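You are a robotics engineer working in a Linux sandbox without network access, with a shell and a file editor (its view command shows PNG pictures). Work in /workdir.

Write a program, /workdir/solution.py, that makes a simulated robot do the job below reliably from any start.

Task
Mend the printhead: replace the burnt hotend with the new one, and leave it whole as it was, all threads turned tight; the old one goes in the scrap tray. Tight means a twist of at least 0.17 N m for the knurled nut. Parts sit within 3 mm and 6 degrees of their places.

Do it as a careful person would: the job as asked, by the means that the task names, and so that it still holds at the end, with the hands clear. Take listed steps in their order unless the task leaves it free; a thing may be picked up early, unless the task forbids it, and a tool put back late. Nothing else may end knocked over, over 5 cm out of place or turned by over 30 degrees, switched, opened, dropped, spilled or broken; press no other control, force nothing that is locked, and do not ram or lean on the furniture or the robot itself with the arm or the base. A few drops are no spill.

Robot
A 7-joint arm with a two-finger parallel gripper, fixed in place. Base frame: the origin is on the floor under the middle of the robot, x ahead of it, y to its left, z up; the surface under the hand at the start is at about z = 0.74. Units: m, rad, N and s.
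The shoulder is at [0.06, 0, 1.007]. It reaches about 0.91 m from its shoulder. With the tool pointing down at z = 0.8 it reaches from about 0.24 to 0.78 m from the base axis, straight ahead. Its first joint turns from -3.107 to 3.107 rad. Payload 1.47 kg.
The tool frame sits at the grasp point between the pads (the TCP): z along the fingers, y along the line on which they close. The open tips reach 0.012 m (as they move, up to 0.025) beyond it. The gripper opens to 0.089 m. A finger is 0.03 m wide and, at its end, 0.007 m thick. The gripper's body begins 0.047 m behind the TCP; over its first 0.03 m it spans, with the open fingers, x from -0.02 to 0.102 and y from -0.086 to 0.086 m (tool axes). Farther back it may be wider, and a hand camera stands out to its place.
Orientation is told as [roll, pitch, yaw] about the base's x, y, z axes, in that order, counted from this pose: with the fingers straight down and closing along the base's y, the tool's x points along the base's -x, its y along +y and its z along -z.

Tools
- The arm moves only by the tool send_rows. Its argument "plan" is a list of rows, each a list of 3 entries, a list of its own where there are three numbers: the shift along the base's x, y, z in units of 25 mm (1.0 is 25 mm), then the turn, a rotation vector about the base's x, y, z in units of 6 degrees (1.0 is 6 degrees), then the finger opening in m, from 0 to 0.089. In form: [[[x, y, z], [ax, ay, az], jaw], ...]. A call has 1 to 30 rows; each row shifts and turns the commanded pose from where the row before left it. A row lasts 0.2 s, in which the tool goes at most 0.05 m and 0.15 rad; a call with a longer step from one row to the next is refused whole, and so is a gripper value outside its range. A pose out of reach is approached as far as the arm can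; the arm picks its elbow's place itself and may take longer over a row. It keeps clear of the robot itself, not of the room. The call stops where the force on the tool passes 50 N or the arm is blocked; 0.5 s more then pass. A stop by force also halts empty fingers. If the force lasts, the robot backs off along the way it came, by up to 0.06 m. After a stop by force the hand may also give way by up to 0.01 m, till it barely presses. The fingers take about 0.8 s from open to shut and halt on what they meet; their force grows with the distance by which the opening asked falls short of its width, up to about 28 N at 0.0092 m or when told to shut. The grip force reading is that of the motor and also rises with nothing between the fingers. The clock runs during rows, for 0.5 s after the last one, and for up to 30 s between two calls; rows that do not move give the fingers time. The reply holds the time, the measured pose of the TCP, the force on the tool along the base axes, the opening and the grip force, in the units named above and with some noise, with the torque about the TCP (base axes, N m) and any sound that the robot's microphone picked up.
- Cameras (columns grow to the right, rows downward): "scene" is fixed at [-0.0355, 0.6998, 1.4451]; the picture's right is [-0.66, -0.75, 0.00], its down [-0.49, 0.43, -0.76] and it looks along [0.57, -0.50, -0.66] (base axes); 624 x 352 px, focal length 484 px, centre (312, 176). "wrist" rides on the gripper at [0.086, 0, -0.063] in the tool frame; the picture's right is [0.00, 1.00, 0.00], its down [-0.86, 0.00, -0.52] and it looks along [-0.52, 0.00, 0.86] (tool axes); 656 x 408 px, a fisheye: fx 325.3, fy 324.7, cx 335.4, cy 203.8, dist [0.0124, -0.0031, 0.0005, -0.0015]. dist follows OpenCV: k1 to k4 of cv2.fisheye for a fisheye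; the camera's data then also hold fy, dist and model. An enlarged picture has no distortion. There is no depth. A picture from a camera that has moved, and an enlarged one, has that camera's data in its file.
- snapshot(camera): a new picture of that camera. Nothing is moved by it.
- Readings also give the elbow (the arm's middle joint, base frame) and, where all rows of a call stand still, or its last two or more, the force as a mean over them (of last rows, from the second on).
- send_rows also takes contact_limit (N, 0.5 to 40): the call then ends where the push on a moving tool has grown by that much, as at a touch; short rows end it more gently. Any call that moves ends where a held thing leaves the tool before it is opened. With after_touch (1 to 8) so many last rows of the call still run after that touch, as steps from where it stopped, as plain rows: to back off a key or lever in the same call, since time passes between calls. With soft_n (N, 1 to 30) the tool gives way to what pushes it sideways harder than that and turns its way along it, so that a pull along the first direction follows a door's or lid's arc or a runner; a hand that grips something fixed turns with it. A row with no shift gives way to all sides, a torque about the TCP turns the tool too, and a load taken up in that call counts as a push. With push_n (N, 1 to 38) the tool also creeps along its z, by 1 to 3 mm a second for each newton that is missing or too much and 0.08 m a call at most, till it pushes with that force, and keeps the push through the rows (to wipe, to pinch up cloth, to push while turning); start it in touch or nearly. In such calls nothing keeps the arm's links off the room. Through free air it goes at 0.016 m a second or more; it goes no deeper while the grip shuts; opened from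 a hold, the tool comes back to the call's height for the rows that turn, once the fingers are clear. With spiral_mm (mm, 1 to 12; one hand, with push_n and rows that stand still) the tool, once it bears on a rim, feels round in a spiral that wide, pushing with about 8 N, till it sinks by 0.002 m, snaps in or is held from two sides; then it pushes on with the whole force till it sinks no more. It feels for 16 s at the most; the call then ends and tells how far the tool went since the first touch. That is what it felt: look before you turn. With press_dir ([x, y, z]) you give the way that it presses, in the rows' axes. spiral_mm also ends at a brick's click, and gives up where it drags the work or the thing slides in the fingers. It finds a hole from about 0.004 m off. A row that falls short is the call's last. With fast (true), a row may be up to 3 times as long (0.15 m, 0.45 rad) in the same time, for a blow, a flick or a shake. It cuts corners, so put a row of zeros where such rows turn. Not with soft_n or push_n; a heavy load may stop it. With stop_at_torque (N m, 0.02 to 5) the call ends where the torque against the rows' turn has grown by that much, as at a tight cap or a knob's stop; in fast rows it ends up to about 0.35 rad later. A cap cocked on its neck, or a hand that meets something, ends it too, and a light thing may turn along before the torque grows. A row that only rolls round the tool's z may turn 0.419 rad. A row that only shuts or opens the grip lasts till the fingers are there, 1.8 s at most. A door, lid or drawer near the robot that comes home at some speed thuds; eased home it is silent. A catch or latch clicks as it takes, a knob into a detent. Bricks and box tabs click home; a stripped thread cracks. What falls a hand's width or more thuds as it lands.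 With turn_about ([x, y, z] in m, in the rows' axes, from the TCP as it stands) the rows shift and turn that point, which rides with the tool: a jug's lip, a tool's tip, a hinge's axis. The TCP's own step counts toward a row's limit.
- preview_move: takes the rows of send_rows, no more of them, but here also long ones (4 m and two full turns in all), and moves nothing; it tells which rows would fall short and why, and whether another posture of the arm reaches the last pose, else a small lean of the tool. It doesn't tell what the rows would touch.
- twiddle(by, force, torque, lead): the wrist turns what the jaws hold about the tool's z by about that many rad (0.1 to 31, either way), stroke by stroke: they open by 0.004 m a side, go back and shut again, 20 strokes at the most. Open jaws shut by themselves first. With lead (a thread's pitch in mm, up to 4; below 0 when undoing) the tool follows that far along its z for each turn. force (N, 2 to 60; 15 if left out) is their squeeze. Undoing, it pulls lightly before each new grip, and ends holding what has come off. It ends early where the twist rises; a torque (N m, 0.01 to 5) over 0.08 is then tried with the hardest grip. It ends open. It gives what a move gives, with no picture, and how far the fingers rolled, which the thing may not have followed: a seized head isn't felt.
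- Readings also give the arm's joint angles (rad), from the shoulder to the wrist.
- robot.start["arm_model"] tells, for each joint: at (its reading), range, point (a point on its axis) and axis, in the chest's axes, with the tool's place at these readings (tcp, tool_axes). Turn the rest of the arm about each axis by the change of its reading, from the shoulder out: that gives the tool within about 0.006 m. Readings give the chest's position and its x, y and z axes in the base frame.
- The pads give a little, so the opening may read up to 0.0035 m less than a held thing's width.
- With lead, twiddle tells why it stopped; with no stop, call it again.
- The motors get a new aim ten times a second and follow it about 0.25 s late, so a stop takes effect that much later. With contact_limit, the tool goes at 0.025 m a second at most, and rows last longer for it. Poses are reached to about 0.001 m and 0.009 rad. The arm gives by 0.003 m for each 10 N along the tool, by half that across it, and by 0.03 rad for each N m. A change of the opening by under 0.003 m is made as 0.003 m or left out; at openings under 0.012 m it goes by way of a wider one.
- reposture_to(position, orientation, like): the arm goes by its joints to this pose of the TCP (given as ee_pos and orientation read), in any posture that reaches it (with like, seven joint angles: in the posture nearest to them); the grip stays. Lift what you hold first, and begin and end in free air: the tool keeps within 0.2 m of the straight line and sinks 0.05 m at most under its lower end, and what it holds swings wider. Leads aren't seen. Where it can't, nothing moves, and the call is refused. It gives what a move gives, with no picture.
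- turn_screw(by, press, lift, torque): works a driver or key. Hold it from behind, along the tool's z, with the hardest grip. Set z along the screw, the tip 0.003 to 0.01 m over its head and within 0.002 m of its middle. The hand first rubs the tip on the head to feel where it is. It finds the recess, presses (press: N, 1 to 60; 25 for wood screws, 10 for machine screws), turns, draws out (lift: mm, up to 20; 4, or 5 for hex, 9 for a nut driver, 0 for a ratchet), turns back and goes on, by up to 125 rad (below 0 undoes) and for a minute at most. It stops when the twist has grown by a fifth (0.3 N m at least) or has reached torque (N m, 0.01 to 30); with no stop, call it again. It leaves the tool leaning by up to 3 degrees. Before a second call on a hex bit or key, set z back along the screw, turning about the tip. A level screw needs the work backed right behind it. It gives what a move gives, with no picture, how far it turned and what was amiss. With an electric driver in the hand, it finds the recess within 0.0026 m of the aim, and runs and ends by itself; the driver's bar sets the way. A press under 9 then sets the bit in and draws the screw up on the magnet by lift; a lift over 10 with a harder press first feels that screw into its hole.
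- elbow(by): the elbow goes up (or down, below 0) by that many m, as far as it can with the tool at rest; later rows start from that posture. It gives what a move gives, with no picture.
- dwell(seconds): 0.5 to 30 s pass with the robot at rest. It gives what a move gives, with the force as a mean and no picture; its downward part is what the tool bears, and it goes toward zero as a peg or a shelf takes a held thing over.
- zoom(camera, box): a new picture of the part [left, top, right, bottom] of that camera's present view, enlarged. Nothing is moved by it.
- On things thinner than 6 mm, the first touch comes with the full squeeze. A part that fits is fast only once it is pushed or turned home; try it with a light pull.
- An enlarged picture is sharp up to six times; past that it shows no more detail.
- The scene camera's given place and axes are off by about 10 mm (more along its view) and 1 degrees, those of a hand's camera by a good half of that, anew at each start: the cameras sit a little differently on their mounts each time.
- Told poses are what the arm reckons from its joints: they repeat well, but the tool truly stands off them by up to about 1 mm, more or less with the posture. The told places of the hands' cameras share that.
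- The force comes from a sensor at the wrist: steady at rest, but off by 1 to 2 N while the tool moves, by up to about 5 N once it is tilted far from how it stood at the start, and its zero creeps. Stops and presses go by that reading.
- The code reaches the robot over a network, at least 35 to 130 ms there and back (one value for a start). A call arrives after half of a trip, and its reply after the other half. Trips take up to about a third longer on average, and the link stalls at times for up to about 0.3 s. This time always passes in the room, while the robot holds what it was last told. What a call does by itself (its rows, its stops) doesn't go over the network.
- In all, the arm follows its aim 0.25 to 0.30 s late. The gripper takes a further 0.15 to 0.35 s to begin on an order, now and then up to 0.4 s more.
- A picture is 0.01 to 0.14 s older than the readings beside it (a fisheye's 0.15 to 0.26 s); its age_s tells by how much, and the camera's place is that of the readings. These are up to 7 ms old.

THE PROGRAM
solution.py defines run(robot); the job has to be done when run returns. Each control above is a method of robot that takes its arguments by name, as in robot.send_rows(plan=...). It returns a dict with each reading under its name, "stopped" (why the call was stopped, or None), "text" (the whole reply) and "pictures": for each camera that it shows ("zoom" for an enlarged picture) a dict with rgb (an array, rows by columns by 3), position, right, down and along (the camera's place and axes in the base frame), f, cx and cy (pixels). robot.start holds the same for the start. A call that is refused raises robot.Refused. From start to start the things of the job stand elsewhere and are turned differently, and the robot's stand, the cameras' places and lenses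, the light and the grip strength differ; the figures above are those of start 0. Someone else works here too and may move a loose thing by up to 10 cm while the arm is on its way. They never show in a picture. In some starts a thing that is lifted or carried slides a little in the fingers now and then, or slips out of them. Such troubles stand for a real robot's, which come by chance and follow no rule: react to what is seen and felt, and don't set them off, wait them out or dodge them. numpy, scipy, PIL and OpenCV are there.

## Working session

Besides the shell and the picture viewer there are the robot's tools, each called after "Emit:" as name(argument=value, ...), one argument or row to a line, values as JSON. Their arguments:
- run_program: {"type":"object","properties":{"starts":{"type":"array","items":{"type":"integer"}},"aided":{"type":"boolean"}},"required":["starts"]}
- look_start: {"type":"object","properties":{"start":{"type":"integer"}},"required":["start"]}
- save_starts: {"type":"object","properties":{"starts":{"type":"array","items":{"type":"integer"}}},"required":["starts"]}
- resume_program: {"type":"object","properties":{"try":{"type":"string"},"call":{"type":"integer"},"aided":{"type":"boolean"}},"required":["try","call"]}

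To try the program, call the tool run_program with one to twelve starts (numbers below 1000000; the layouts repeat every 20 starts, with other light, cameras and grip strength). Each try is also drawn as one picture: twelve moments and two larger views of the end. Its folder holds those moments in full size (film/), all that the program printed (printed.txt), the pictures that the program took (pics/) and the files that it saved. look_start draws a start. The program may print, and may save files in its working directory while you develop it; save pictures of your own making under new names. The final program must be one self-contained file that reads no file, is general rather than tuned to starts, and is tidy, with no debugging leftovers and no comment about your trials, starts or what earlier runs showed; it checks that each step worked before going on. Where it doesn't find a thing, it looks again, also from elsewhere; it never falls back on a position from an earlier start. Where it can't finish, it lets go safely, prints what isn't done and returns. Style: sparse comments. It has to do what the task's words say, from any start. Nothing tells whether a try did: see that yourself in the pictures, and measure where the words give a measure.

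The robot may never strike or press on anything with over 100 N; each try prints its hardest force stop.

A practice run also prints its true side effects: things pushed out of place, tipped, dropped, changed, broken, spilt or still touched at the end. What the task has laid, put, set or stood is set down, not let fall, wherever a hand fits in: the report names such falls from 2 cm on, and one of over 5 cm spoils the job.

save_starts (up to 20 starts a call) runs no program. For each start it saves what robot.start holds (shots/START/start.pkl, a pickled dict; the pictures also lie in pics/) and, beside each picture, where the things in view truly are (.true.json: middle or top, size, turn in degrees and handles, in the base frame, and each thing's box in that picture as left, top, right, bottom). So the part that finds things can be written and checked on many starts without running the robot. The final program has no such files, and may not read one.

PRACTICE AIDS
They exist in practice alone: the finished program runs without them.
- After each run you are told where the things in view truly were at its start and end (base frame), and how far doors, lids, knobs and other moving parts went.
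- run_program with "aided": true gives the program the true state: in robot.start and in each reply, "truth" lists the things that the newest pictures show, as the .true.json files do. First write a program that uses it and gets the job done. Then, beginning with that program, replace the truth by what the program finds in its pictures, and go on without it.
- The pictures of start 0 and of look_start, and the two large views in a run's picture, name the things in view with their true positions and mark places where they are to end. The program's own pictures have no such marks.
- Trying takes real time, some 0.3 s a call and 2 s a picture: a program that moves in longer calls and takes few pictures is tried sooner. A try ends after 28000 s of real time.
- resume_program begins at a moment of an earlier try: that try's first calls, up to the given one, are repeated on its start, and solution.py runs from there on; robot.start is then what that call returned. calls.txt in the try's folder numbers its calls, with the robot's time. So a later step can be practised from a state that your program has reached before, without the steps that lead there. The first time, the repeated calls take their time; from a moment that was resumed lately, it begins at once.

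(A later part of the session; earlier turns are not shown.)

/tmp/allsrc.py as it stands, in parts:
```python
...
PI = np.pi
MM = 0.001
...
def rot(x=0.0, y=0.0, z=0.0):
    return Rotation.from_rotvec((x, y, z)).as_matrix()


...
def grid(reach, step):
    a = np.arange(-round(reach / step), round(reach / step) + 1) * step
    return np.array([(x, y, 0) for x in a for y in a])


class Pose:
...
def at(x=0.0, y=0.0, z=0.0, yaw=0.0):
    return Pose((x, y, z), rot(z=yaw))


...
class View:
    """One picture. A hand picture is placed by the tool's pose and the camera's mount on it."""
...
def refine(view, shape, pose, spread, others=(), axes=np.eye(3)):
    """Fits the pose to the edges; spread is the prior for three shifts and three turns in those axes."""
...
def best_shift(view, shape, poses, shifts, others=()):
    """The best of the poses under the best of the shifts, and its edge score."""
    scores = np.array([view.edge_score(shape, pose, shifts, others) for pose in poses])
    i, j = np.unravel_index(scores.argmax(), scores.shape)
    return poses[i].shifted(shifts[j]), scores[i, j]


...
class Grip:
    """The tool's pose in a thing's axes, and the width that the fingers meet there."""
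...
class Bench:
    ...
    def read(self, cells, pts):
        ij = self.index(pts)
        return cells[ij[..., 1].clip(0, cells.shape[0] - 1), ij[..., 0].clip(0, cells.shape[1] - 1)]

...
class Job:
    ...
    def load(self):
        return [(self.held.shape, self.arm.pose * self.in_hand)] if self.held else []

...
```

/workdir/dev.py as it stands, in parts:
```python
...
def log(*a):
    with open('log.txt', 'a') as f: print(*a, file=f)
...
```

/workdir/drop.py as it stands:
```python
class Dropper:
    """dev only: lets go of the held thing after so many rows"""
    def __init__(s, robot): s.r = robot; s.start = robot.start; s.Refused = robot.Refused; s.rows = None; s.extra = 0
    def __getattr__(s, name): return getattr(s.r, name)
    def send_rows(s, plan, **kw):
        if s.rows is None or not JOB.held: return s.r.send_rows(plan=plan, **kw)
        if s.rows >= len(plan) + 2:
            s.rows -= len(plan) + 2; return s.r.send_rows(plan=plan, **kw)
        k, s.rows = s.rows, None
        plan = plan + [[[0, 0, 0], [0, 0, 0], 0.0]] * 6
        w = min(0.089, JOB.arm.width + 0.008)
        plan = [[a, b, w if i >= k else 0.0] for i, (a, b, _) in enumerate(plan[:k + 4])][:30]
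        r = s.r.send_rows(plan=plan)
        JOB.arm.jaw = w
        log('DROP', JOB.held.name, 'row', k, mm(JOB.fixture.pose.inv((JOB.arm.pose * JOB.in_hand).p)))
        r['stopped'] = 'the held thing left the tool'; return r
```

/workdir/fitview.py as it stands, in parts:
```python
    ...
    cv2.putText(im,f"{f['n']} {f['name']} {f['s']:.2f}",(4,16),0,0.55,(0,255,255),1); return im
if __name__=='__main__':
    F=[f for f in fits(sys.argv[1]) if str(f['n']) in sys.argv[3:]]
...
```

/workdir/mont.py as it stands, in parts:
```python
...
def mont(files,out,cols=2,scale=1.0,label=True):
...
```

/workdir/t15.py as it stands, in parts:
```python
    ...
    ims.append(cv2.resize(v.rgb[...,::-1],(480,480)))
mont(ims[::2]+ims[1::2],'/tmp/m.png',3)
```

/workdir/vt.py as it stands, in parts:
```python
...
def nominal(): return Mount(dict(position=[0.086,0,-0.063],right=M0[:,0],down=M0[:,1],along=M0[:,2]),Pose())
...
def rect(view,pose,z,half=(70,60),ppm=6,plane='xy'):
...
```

Emit:
resume_program(
  try="020_start12",
  call=428,
  aided=true,
)

```text
start 12: the program ran to its end; ended at 1093 s after 356 calls; force stops 0; side effects: none; picture: runs/024_start12/film.png
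truly, at the start (base frame, m): new hotend middle [0.42, -0.341, 0.751], turned -25.0 degrees; purple clamp middle [0.414, -0.244, 0.774], turned -135.0 degrees; black fan middle [0.414, -0.244, 0.793], turned -135.0 degrees; grey fan cover middle [0.414, -0.244, 0.798], turned -135.0 degrees; knurled nut middle [0.437, -0.221, 0.813], turned -135.0 degrees; knurled nut middle [0.39, -0.267, 0.813], turned -135.0 degrees; burnt hotend middle [0.408, -0.239, 0.769], turned -135.0 degrees; scrap tray top [0.498, -0.034, 0.744], turned -158.0 degrees; scrap tray middle [0.498, -0.034, 0.753], turned -158.0 degrees
truly, at the end (base frame, m): new hotend middle [0.408, -0.24, 0.769], turned -133.0 degrees; purple clamp middle [0.392, -0.281, 0.774], turned -43.0 degrees; black fan middle [0.091, -0.348, 0.747], turned 99.0 degrees; grey fan cover middle [0.272, -0.243, 0.748], turned -135.0 degrees; knurled nut middle [0.271, -0.257, 0.763], turned 51.0 degrees; knurled nut middle [0.519, -0.133, 0.747], turned 67.0 degrees; burnt hotend middle [0.5, -0.038, 0.755], turned -83.0 degrees; scrap tray top [0.498, -0.034, 0.744], turned -158.0 degrees; leaflet middle [0.536, -0.438, 0.873], turned -135.0 degrees; scrap tray middle [0.498, -0.034, 0.753], turned -158.0 degrees
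nut [12 -153,-4,7 t180 ODD]
nut [13 -101,37,7 t0] [18 -33,0,79 t0 ODD]
fan cover [22 102,-102,8 t0] [3 105,-102,8 t0] [6 107,-102,8 t0] [20 0,0,58 t0] [22 100,-101,8 t0] [8 100,-101,8 t0] [9 96,-97,8 t0]
fan [21 -110,61,7 t0] [11 -113,61,7 t0] [8 -111,61,7 t0] [20 -3,2,58 t17 ODD]
clamp [8 0,0,34 t0] [11 0,0,34 t0] [16 42,11,34 t0] the fingers have no room at the clamp
new hotend the fingers have no room at the new hotend
```

```bash
cd /workdir && cat > dv.py <<'E'
from fitview import *
def drops(pat='runs/*/drop_*.pkl'):
    for f in sorted(glob.glob(pat)):
        d=pickle.load(open(f,'rb')); m=nominal(); m.told,m.pose,m.cast=Pose(*d['mount'][0]),Pose(*d['mount'][1]),d['mount'][2]
        d['V']=[View(p,m,t,w) for p,t,w in d['views']]; d['file']=f; yield d
if __name__=='__main__':
    ims=[]
    for d in drops(sys.argv[1]):
        if not d['ok'] or d['file'][-6:-4] in sys.argv[2:]:
            im=d['V'][1].rgb[90:-90,90:-90,::-1].copy(); cv2.putText(im,d['file'][5:8]+d['file'][-7:-4]+' '+d['name'],(4,16),0,0.6,(0,255,255),1); ims.append(im)
    mont(ims,'/tmp/m.png',4,0.85)
E
python3 dv.py 'runs/02[34]*/drop_*.pkl' 16
```

```text
(no output)
```

View /tmp/m.png

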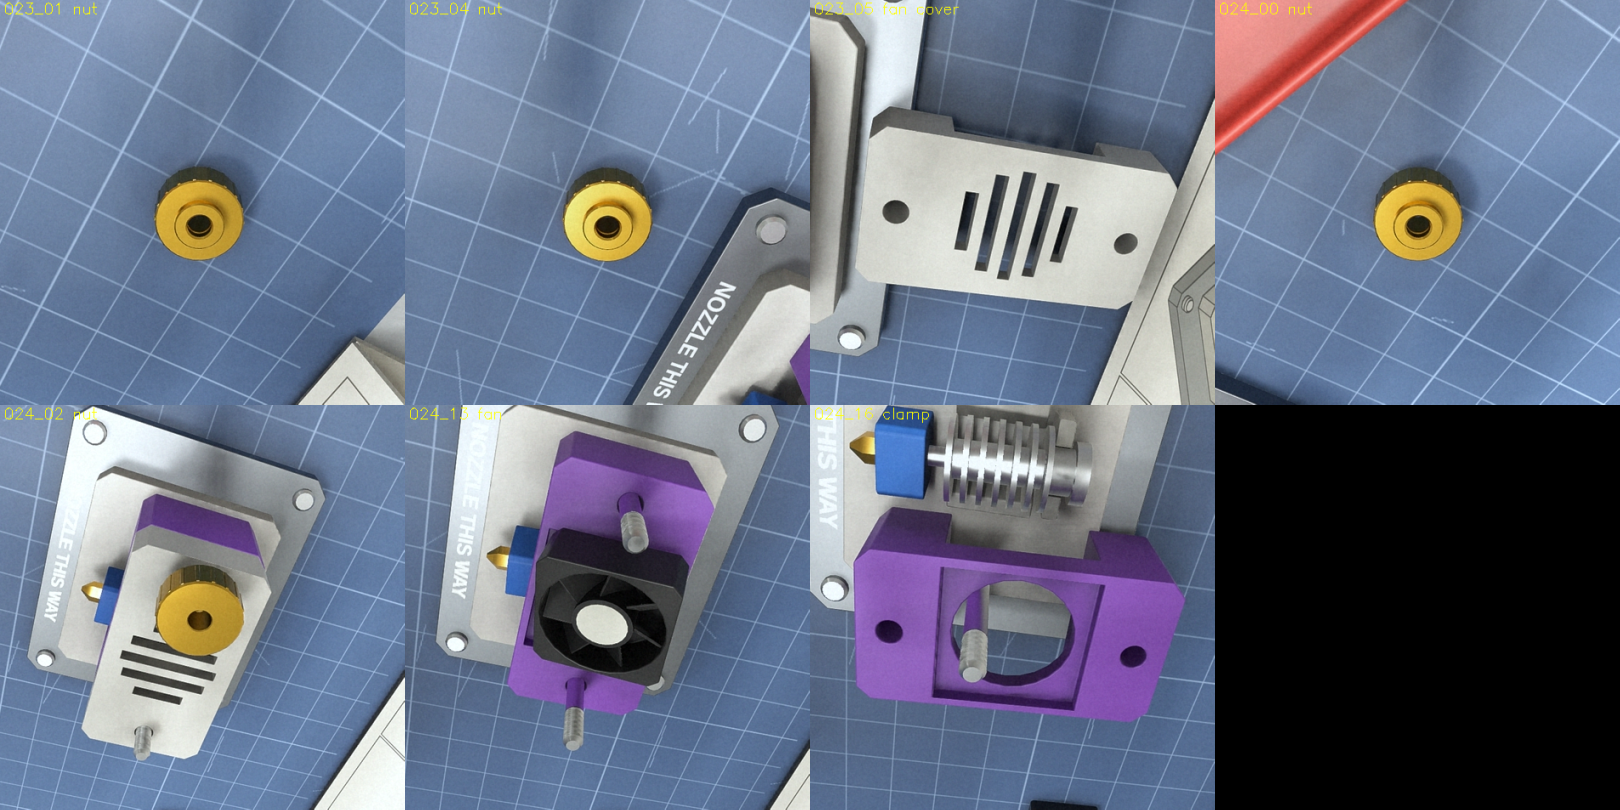

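```bash
cd /workdir
python3 - <<'E'
import re,glob,collections,numpy as np
D=collections.defaultdict(list)
for f in glob.glob('/workdir/runs/0[12][09]_start*/log.txt'):
    if not re.search(r'019|020',f): continue
    for m in re.finditer(r'fit#(\d+) (.*?) support ([\d.]+) colour ([\d.]+).*fx \[(.*?)\]',open(f).read()):
        z=float(m[5].split(',')[2]); k=m[2]+(' @stud' if m[2]=='nut' and z>50 else '')
        D[k].append((float(m[3]),float(m[4]),f.split('/')[-2][2:].replace('start','')+'#'+m[1]))
for k,v in D.items():
    if k=='head': continue
    v.sort(); s=np.array([x[0] for x in v]); c=np.array([x[1] for x in v])
    print(k,len(v),'sup',np.percentile(s,[5,25,50]).round(2),'col',np.percentile(c,[0,5,50]).round(2),[f'{a} {b} {n}' for a,b,n in v[:4]])
E
python3 - <<'E'
from dv import *
ims=[]
for d in drops('runs/023*/drop_0[14].pkl'):
    v=d['V'][1]; c=np.array(d['truth']['centre'])
    P=Pose((*c[:2],.74+.014),rot(x=PI)); sh=TH['nut'].shape
    P,_=best_shift(v,sh,[P],grid(2*MM,.2*MM)); P=refine(v,sh,P,(1*MM,1*MM,.01*MM,.001,.001,.001)); print(P.p,c)
    F=at(*P.p[:2],.74,v.tool.yaw)
    ims+=[rect(v,F,z,half=(20,20),ppm=10) for z in (10.8,14)]
mont(ims,'/tmp/m.png',4)
E
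```

```text
nut @stud 137 sup [0.7  0.75 0.81] col [0.3  0.3  0.39] ['0.67 0.3 9_4#642', '0.67 0.74 0_7#18', '0.68 0.3 0_7#132', '0.69 0.3 0_12#127']
nut (held) 40 sup [0.67 0.8  0.86] col [0.3  0.3  0.74] ['0.64 0.3 0_6#630', '0.64 0.74 9_4#126', '0.67 0.74 0_11#141', '0.69 0.3 9_9#582']
fan cover 48 sup [0.93 0.96 0.97] col [0.38 0.39 0.54] ['0.88 0.47 9_1#520', '0.93 0.47 9_4#462', '0.93 0.56 0_11#275', '0.93 0.56 0_8#237']
fan cover (held) 20 sup [0.94 0.95 0.96] col [0.38 0.47 0.65] ['0.94 0.47 9_1#509', '0.94 0.65 0_6#250', '0.95 0.38 0_11#426', '0.95 0.47 0_2#944']
fan 57 sup [0.74 0.85 0.93] col [0.39 0.39 0.5 ] ['0.66 0.47 9_1#269', '0.68 0.91 0_2#826', '0.73 0.91 0_2#412', '0.74 0.94 0_2#498']
fan (held) 107 sup [0.85 0.88 0.91] col [0.39 0.47 0.47] ['0.82 0.73 0_8#264', '0.84 0.47 9_1#469', '0.85 0.47 0_2#418', '0.85 0.47 9_1#402']
clamp 62 sup [0.72 0.9  0.94] col [0.1 1.  1. ] ['0.39 0.1 0_5#402', '0.46 0.1 0_5#400', '0.71 1.0 0_5#408', '0.72 1.0 0_5#429']
clamp (held) 20 sup [0.94 0.96 0.96] col [1. 1. 1.] ['0.93 1.0 9_1#370', '0.94 1.0 9_1#299', '0.94 1.0 9_9#297', '0.95 1.0 0_6#396']
burnt hotend 56 sup [0.5  0.85 0.88] col [0.05 0.08 0.2 ] ['0.45 0.13 0_7#335', '0.48 0.1 0_7#333', '0.49 0.16 0_7#325', '0.5 0.07 0_7#329']
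scrap tray 21 sup [0.73 0.82 0.89] col [0.78 0.78 0.96] ['0.65 0.96 0_5#327', '0.73 0.89 9_11#343', '0.73 0.96 0_6#305', '0.76 1.0 0_17#318']
burnt hotend (held) 11 sup [0.9  0.91 0.92] col [0.03 0.03 0.17] ['0.9 0.25 0_8#308', '0.9 0.28 9_9#319', '0.91 0.03 0_5#329', '0.91 0.17 0_6#307']
new hotend 42 sup [0.4  0.87 0.88] col [0.03 0.06 0.88] ['0.32 0.03 9_9#335', '0.36 0.03 9_9#333', '0.4 0.04 9_9#328', '0.5 1.0 9_9#337']
new hotend (held) 20 sup [0.78 0.83 0.84] col [0.38 0.4  0.42] ['0.62 0.5 0_6#328', '0.79 0.38 9_1#350', '0.8 0.42 0_5#370', '0.81 0.4 0_11#365']
nut 35 sup [0.59 0.67 0.73] col [0.03 0.65 0.75] ['0.39 0.03 0_11#436', '0.57 1.0 9_9#436', '0.6 1.0 9_1#644', '0.6 1.0 9_4#620']
[ 0.5817 -0.1627  0.754 ] [ 0.582 -0.164  0.747]
[ 0.3768 -0.151   0.754 ] [ 0.377 -0.151  0.747]
```

View /tmp/m.png

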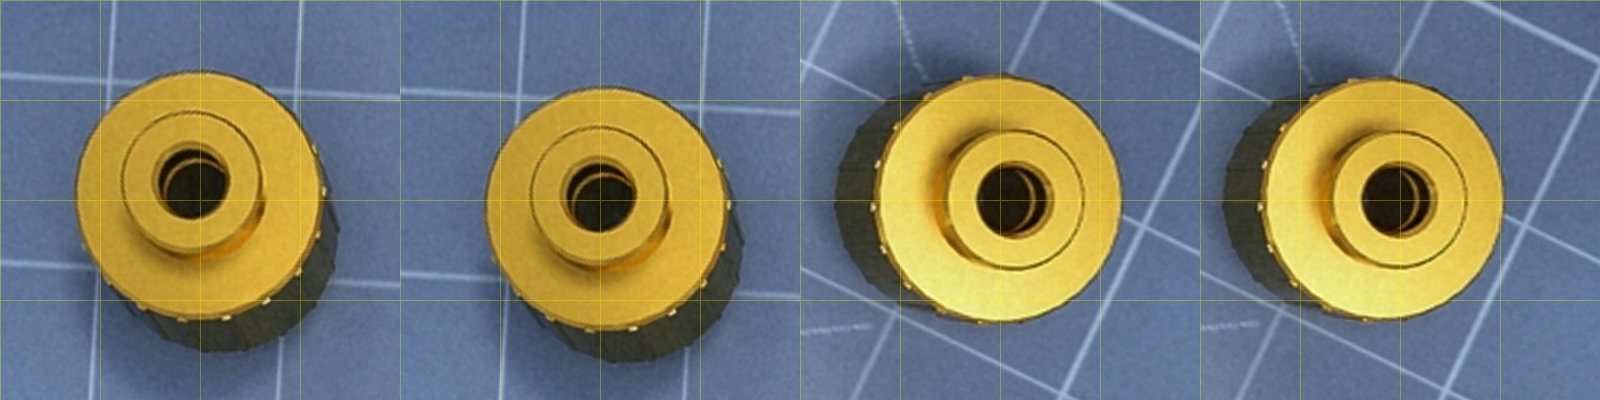

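```bash
cd /workdir && ls && wc -l src/*.py
```

```text
build.py
cal0.pkl
dev.py
dev0.py
dev1.py
drop.py
dv.py
e1.py
e2.py
e3.py
e4.py
e5.py
e6.py
ed.py
fitview.py
full.py
mont.py
pics
runs
seed.txt
shots
solution.py
src
start0
summ.py
t1.py
t10.py
t11.py
t12.py
t13.py
t14.py
t15.py
t2.py
t3.py
t4.py
t5.py
t6.py
t7.py
t8.py
t9.py
vt.py
  108 src/arm.py
   88 src/bench.py
  172 src/geometry.py
   21 src/head.py
  533 src/job.py
   25 src/main.py
  121 src/shapes.py
   63 src/things.py
  272 src/vision.py
 1403 total
```

```bash
cd /workdir && cat src/head.py src/geometry.py src/shapes.py src/things.py src/bench.py
```

```text
"""Replaces the printhead's burnt hotend. Things are found by fitting edge models to the pictures."""
from functools import cached_property, lru_cache

import cv2
import numpy as np
from scipy import ndimage
from scipy.spatial import ConvexHull
from scipy.spatial.transform import Rotation

PI = np.pi
MM = 0.001
DEG = PI / 180
TABLE = 0.74


class Unfinished(Exception):
    """The job cannot go on."""


class Setback(Exception):
    """A step failed and may be tried again."""
# Geometry

def rot(x=0.0, y=0.0, z=0.0):
    return Rotation.from_rotvec((x, y, z)).as_matrix()


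def rotvec(matrix):
    return Rotation.from_matrix(matrix).as_rotvec()


def wrap(angle, period=2 * PI):
    return (angle + period / 2) % period - period / 2


def azimuth(p):
    return np.arctan2(p[1], p[0])


def grid(reach, step):
    a = np.arange(-round(reach / step), round(reach / step) + 1) * step
    return np.array([(x, y, 0) for x in a for y in a])


class Pose:
    def __init__(self, p=(0, 0, 0), R=np.eye(3)):
        self.p, self.R = np.array(p, float), np.array(R, float)

    def __call__(self, pts):
        return np.asarray(pts, float) @ self.R.T + self.p

    def __mul__(self, other):
        return Pose(self(other.p), self.R @ other.R)

    @property
    def inv(self):
        return Pose(-self.R.T @ self.p, self.R.T)

    @property
    def yaw(self):
        return np.arctan2(self.R[1, 0] - self.R[0, 1], self.R[0, 0] + self.R[1, 1])

    @property
    def tilt(self):
        return np.arccos(np.clip(self.R[2, 2], -1, 1))

    def shifted(self, d):
        return Pose(self.p + d, self.R)

    def raised(self, dz):
        return self.shifted((0, 0, dz))

    def turned(self, angle):
        return Pose(self.p, rot(z=angle) @ self.R)

    def moved(self, d):
        """Shifted by d[:3] and turned about its own origin by d[3:], both in base axes."""
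        return Pose(self.p + d[:3], rot(*d[3:]) @ self.R)

    def to(self, other):
        """The move that leads to the other pose."""
        return np.r_[other.p - self.p, rotvec(other.R @ self.R.T)]


def at(x=0.0, y=0.0, z=0.0, yaw=0.0):
    return Pose((x, y, z), rot(z=yaw))


def outline(lx, ly, cut=0.0, x=0.0, y=0.0):
    a, b = lx / 2, ly / 2
    pts = [(a, b - cut), (a - cut, b), (cut - a, b), (-a, b - cut),
           (-a, cut - b), (cut - a, -b), (a - cut, -b), (a, cut - b)]
    return np.array(pts if cut else pts[::2]) + (x, y)


def circle(r, x=0.0, y=0.0, n=24):
    a = np.arange(n) * 2 * PI / n
    return np.c_[x + r * np.cos(a), y + r * np.sin(a)]


def level(poly, z):
    return np.c_[poly, np.full(len(poly), z)]


class Shape:
    """Convex solids, their edges and some coloured spots; built in mm, kept in m."""

    def __init__(self):
        self.hulls, self.faces, self.rounds, self.spots = [], [], [], {}
        self.points, self.tangents = np.zeros((0, 3)), np.zeros((0, 3))

    @cached_property
    def corners(self):
        return np.concatenate(self.hulls)

    @cached_property
    def middle(self):
        return (self.corners.min(0) + self.corners.max(0)) / 2

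    @cached_property
    def radius(self):
        return np.linalg.norm(self.corners - self.middle, axis=1).max()

    def line(self, pts, closed=False):
        pts = np.array(pts, float) * MM
        for a, b in zip(pts, np.roll(pts, -1, 0) if closed else pts[1:]):
            length = np.linalg.norm(b - a)
            n = max(1, int(length / (1.5 * MM)))
            self.points = np.r_[self.points, a + np.outer((np.arange(n) + 0.5) / n, b - a)]
            self.tangents = np.r_[self.tangents, np.tile((b - a) / length, (n, 1))]

    def ring(self, poly, z, axes=np.eye(3)):
        self.line(level(poly, z) @ axes.T, closed=True)

    def hull(self, pts):
        self.hulls.append(pts)
        self.faces.append(np.unique(ConvexHull(pts).equations.round(7), axis=0))

    def solid(self, poly, z0, z1, axes=np.eye(3)):
        self.hull(np.r_[level(poly, z0), level(poly, z1)] @ axes.T * MM)

    def prism(self, poly, z0, z1, axes=np.eye(3)):
        self.solid(poly, z0, z1, axes)
        self.ring(poly, z0, axes)
        self.ring(poly, z1, axes)
        for x, y in poly:
            self.line(np.array([(x, y, z0), (x, y, z1)]) @ axes.T)

    def cylinder(self, r, z0, z1, x=0.0, y=0.0, axes=np.eye(3), rims=True):
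        self.solid(circle(r, x, y, 16), z0, z1, axes)
        for z in (z0, z1) if rims else ():
            self.ring(circle(r, x, y, max(12, int(3 * r))), z, axes)
        self.rounds.append((axes @ (x, y, z0) * MM, axes @ (x, y, z1) * MM, r * MM))

    def spot(self, colour, pts):
        self.spots[colour] = np.array(pts, float) * MM

    def add(self, other, pose):
        for pts in other.hulls:
            self.hull(pose(pts))
        self.rounds += [(pose(a), pose(b), r) for a, b, r in other.rounds]
        self.points = np.r_[self.points, pose(other.points)]
        self.tangents = np.r_[self.tangents, other.tangents @ pose.R.T]

    def edges(self, eye):
        """Edge points and tangents, with the contours that the round solids show to the eye."""
        points, tangents = [self.points], [self.tangents]
        for a, b, r in self.rounds:
            length = np.linalg.norm(b - a)
            axis = (b - a) / length
            to_eye = eye - a - axis * (axis @ (eye - a))
            d = max(np.linalg.norm(to_eye), 1.01 * r)
            n = max(1, int(length / (1.5 * MM)))
            for side in (-1, 1):
                off = r * (to_eye * r / d + side * np.cross(axis, to_eye) * np.sqrt(1 - (r / d) ** 2)) / d
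                points.append(a + off + np.outer((np.arange(n) + 0.5) / n, b - a))
                tangents.append(np.tile(axis, (n, 1)))
        return np.concatenate(points), np.concatenate(tangents)


def hidden(points, eye, bodies):
    """Which points the (shape, pose) bodies hide from the eye."""
    out = np.zeros(len(points), bool)
    for shape, pose in bodies:
        p, e = pose.inv(points), pose.inv(eye)
        for planes in shape.faces:
            start = p @ planes[:, :3].T + planes[:, 3] + 0.25 * MM
            slope = e @ planes[:, :3].T + planes[:, 3] + 0.25 * MM - start
            t = -start / np.where(np.abs(slope) < 1e-12, 1e-12, slope)
            enter = np.where(slope < 0, t, 0).max(1, initial=0)
            leave = np.where(slope >= 0, t, 1).min(1, initial=1)
            out |= enter < leave
    return out
# Models. The fixture's x runs along its studs and its y away from the nozzle.

ALONG_Y = np.array([[1, 0, 0], [0, 0, 1], [0, -1, 0.0]])
STUD_X, STUD_TOP = 33, 77


def tip_reach(opening):
    return np.interp(opening, (0, 0.025, 0.046, 0.06, 0.089), (0.0242, 0.025, 0.0234, 0.0211, 0.0124))


@lru_cache(maxsize=None)
def finger_shape(opening):
    s, gap, tip = Shape(), opening / 2 / MM, tip_reach(opening) / MM
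    for side in (-1, 1):
        for thick, top, end in ((7.5, 45, 0), (14, 50, 8), (26, 70, 33)):
            s.solid(outline(31, thick, 0, 0, side * (gap + thick / 2)), tip - top, tip - end)
    return s


def fixture_shape():
    s = Shape()
    s.prism(outline(128, 104, 6, 0, -4), 0, 6)
    s.prism(outline(90, 76, 5, 0, -4), 6, 16.2)
    for side in (-1, 1):
        s.cylinder(2.9, 16, STUD_TOP, STUD_X * side, rims=False)
        s.solid(outline(6.4, 4, 0, 9.5 * side, 16.5), 16, 30)
    return s


def bridge_shape(height, span, arch):
    """A bar on two feet, with a hole for each stud."""
    s = Shape()
    s.solid(outline(84, 46, 4), arch, height)
    s.ring(outline(84, 46, 4), height)
    for side in (-1, 1):
        foot = np.array([(span, 23), (38, 23), (42, 19), (42, -19), (38, -23), (span, -23)]) * (side, 1)
        s.solid(foot, 0, arch + 1)
        s.ring(foot, 0)
        for x, y in foot:
            s.line([(x, y, 0), (x, y, arch if abs(x) == span else height)])
        s.line([(-span, 23 * side, arch), (span, 23 * side, arch)])
        s.ring(circle(3.5, STUD_X * side, n=14), height)
    return s


def clamp_shape():
    s = bridge_shape(32, 20.7, 22.5)
    s.ring(outline(41, 41), 32)
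    s.spot("purple", level(np.r_[outline(74, 32), outline(50, 36)], 32))
    return s


def cover_shape():
    s = bridge_shape(16, 21, 11.3)
    for x, half in ((0, 17), (7, 15), (-7, 15), (14, 9), (-14, 9)):
        s.ring(outline(3.4, 2 * half, 0, x), 16)
    s.spot("pale", level(np.r_[outline(74, 34), outline(40, 36)], 16))
    s.spot("mat", level(np.r_[outline(50, 76), outline(114, 24)], 0))
    return s


def fan_shape():
    s = Shape()
    s.prism(outline(39.7, 39.7, 2.8), 0, 15)
    s.ring(circle(18.6, n=32), 15)
    s.ring(circle(7.7), 13.2)
    s.spot("dark", level(circle(13, n=8), 13))
    s.spot("pale", level(circle(3, n=4), 13))
    s.spot("mat", level(circle(40, n=8), 0))
    return s


def nut_shape():
    s = Shape()
    s.cylinder(12, 3.2, 13.7)
    s.solid(circle(7, n=8), 0, 3.2)
    s.ring(circle(3.4, n=14), 14)
    s.spot("brass", level(circle(8, n=8), 12))
    s.spot("other", level(circle(8, n=8), 14))
    s.spot("mat", level(circle(26, n=8), 0))
    return s


def hotend_shape(block, body):
    s = Shape()
    s.cylinder(3.9, -26, -22.1, axes=ALONG_Y, rims=False)
    s.solid(circle(1, n=4), -30.5, -26, ALONG_Y)
    s.prism(outline(17.7, 16.2), -22.1, -10.1, ALONG_Y)
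    s.solid(circle(5.5, n=12), -5.2, 20.8, ALONG_Y)
    for y in -5.2 + 4.08 * np.arange(7):
        s.cylinder(11, y, y + 1.55, axes=ALONG_Y)
    s.cylinder(6, 20.8, 27.1, axes=ALONG_Y, rims=False)
    s.cylinder(8, 27.1, 30.7, axes=ALONG_Y)
    s.spot(block, level(outline(8, 5, 0, 0, -16), 6))
    s.spot(body, [(x, y, 6) for x in (-2, 2) for y in (0, 8, 16, 24, 28)])
    s.spot("mat", level(np.r_[outline(48, 36), [(0, 46), (0, -46)]], -11))
    return s


def tray_shape():
    s = Shape()
    s.ring(outline(119, 99, 5), 25.5)
    s.ring(outline(114, 94, 4), 25.5)
    s.solid(outline(114, 94, 4), 0, 4)
    for side in (-1, 1):
        s.solid(outline(2.5, 99, 0, 58.25 * side), 0, 25.5)
        s.solid(outline(119, 2.5, 0, 0, 48.25 * side), 0, 25.5)
    s.spot("red", level(outline(106, 86, 20), 26))
    s.spot("not red", level(outline(150, 130, 34), 13))
    return s


def printhead_shape(parts):
    s = fixture_shape()
    for part in parts:
        s.add(part.shape, part.seat)
    s.spot("vivid", level(np.r_[outline(62, 46), outline(84, 20)], 30).tolist()
           + [(x, y, 78) for x in (-STUD_X, STUD_X) for y in (-7, 7)])
    s.spot("other", level(np.r_[outline(80, 66, 0, 0, -4), outline(40, 20)], 16))
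    s.spot("mat", [(-90, 0, 0), (90, 0, 0), (-85, -70, 0), (85, -70, 0), (-30, -85, 0), (30, -85, 0)])
    return s
# Things

DOWN = np.diag([-1.0, 1.0, -1.0])


def hand(x, y, z, yaw=0.0, lean=0.0):
    """A pose of the tool; a lean lifts its camera."""
    return Pose((x, y, z), rot(z=yaw) @ DOWN @ rot(y=lean))


class Grip:
    """The tool's pose in a thing's axes, and the width that the fingers meet there."""

    def __init__(self, pose, width, cost=0.0, for_seat=True):
        self.pose, self.width, self.cost, self.for_seat = pose, width, cost, for_seat
        self.opening = width + 11 * MM


class Thing:
    """Looks the same every 1/turns of a turn; seat is its place on the fixture, entry the way down to it."""

    def __init__(self, name, shape, turns, grips=(), seat=None, entry=0.0, lie=0.0):
        self.name, self.shape, self.turns, self.grips = name, shape, turns, grips
        self.seat, self.entry, self.lie = seat, entry, lie
        self.pose = None

    def twins(self, pose):
        return [pose * at(yaw=2 * PI * k / self.turns) for k in range(self.turns)]

    @property
    def yaws(self):
        return np.arange(0, 2 * PI / self.turns, 15 * DEG)


def top_grips(height, width, turns):
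    """Grips from above; the first keeps the thing's own direction."""
    return [Grip(hand(0, 0, height * MM, 2 * PI * k / turns, lean * DEG), width * MM,
                 abs(wrap(2 * PI * k / turns)) + lean)
            for lean in (0, 15) for k in range(turns)]


def hotend_grips(lean):
    """By the heater block with the camera over the collar; the others serve to lay it out anew."""
    def by_block(yaw, angle, cost, for_seat):
        return Grip(hand(0, -24 * MM, 0, yaw, angle * DEG) * at(z=-21 * MM), 18 * MM, cost, for_seat)

    grips = [by_block(-PI / 2, angle, abs(angle - lean) / 10, True) for angle in (0, 10, 20)]
    grips += [by_block(PI / 2, angle, 10 + abs(angle) / 10, False) for angle in (0, -10)]
    return grips + [Grip(hand(0, 8 * MM, 0, yaw, angle * DEG) * at(z=-21 * MM), 22 * MM, 12 + angle / 10, False)
                    for yaw in (-PI / 2, PI / 2) for angle in (0, 15)]


def make_things():
    cradle = at(0, -7.3 * MM, 29 * MM)
    nuts = [Thing("nut", nut_shape(), 24, top_grips(29, 25, 12), at(side * STUD_X * MM, 0, 66 * MM), 4.5 * MM)
            for side in (1, -1)]
    return (nuts,
            Thing("fan cover", cover_shape(), 2, top_grips(28, 46, 2), at(z=50 * MM), 27 * MM),
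            Thing("fan", fan_shape(), 4, top_grips(31, 40, 4), at(z=46 * MM), 4 * MM),
            Thing("clamp", clamp_shape(), 2, top_grips(47, 46, 2), at(z=18 * MM), 59 * MM),
            Thing("burnt hotend", hotend_shape("dark", "other"), 1, hotend_grips(20), cradle, lie=11 * MM),
            Thing("new hotend", hotend_shape("blue", "other"), 1, hotend_grips(0), cradle, 12 * MM, 11 * MM),
            Thing("scrap tray", tray_shape(), 2))
# The bench

CELL = 2 * MM
LEAFLET_SLOPE, LEAFLET_TOP, CLUTTER_TOP = 2.8, 0.275, 0.012


def patch(x0, x1, y0, y1, z, step):
    xs, ys = (np.linspace(a, b, int((b - a) / step) + 2) for a, b in ((x0, x1), (y0, y1)))
    return np.array([(x, y, z) for x in xs for y in ys])


@lru_cache(maxsize=None)
def finger_points(opening):
    """The undersides of the fingers, in the tool's axes."""
    boxes = [(pts.min(0), pts.max(0)) for pts in finger_shape(opening).hulls]
    return np.concatenate([patch(a[0], b[0], a[1], b[1], b[2], 3.5 * MM) for a, b in boxes])


@lru_cache(maxsize=None)
def body_points(opening):
    """The undersides of the gripper's body and its camera, in the tool's axes."""
    half = opening / 2 + 0.042
    return np.r_[patch(-0.02, 0.02, -half, half, -0.047, 5 * MM), patch(0.02, 0.102, -0.025, 0.025, -0.047, 5 * MM),
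                 patch(-0.07, 0.07, -0.05, 0.05, -0.077, 10 * MM)]


def box_points(shape):
    a, b = shape.corners.min(0), shape.corners.max(0)
    return np.concatenate([patch(a[0], b[0], a[1], b[1], z, 5 * MM) for z in (a[2], b[2])])


def grow(cells, by):
    return cv2.dilate(cells, cv2.getStructuringElement(cv2.MORPH_ELLIPSE, (2 * round(by / CELL) + 1,) * 2))


class Bench:
    """Where the mat is bare and how high everything else stands, on cells in the fixture's axes."""

    def __init__(self, frame, views, bodies):
        self.frame = frame * at(-0.46, -0.3)
        v, u = np.mgrid[0:0.64:CELL, 0:0.92:CELL]
        self.cells = self.frame(np.stack([u, v, 0 * u], -1))
        mat = sum(view.sample(view.colours["mat"], view.project(self.cells)) > 0.5 for view in views) > 0
        known = grow(self.relief(bodies), 6 * MM) > 0
        labels, _ = ndimage.label(ndimage.binary_opening(mat, iterations=2) | known)
        region = np.isin(labels, labels[known])
        self.bare = mat & region
        self.clutter = ndimage.binary_fill_holes(region) & ~region
        # Whatever lies behind the mat is taken for the leaflet, which leans back.
        seen = region.any(0)
        foot = np.interp(u[0], u[0, seen], (v * region).max(0)[seen])
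        self.leaflet = ((v - ndimage.grey_closing(foot, 45)) * LEAFLET_SLOPE).clip(0, LEAFLET_TOP)

    def index(self, pts):
        return np.round(self.frame.inv(pts)[..., :2] / CELL).astype(np.int32)

    def read(self, cells, pts):
        ij = self.index(pts)
        return cells[ij[..., 1].clip(0, cells.shape[0] - 1), ij[..., 0].clip(0, cells.shape[1] - 1)]

    def relief(self, bodies):
        tops = np.zeros(self.cells.shape[:2], np.float32)
        hulls = [pose(pts) for shape, pose in bodies for pts in shape.hulls]
        for pts in sorted(hulls, key=lambda pts: pts[:, 2].max()):
            cv2.fillConvexPoly(tops, cv2.convexHull(self.index(pts)), float(pts[:, 2].max() - TABLE))
        return tops

    def heights(self, bodies):
        clutter = ndimage.binary_opening(self.clutter, np.ones((6, 6)))
        tops = np.maximum(self.relief(bodies), np.maximum(self.leaflet, clutter * CLUTTER_TOP))
        return tops.astype(np.float32) + TABLE

    def headroom(self, heights, pts):
        return (pts[:, 2] - self.read(heights, pts)).min()

    def room(self, bodies):
        """Each cell's distance from anything that is not bare mat."""
        return ndimage.distance_transform_edt(self.bare & (self.relief(bodies) == 0)) * CELL

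    def update(self, view, bodies):
        """Takes in what a new picture shows of the mat."""
        px = view.project(self.cells)
        shown = view.inside(px, 6) & ~view.sample(view.silhouette(bodies), px)
        mat = view.sample(view.colours["mat"], px) > 0.5
        taken = ndimage.binary_opening(shown & ~mat, iterations=2) & self.bare
        freed = shown & mat & (self.clutter | ndimage.binary_fill_holes(self.bare))
        self.bare = self.bare & ~taken | freed
        self.clutter = (self.clutter | taken) & ~freed
```

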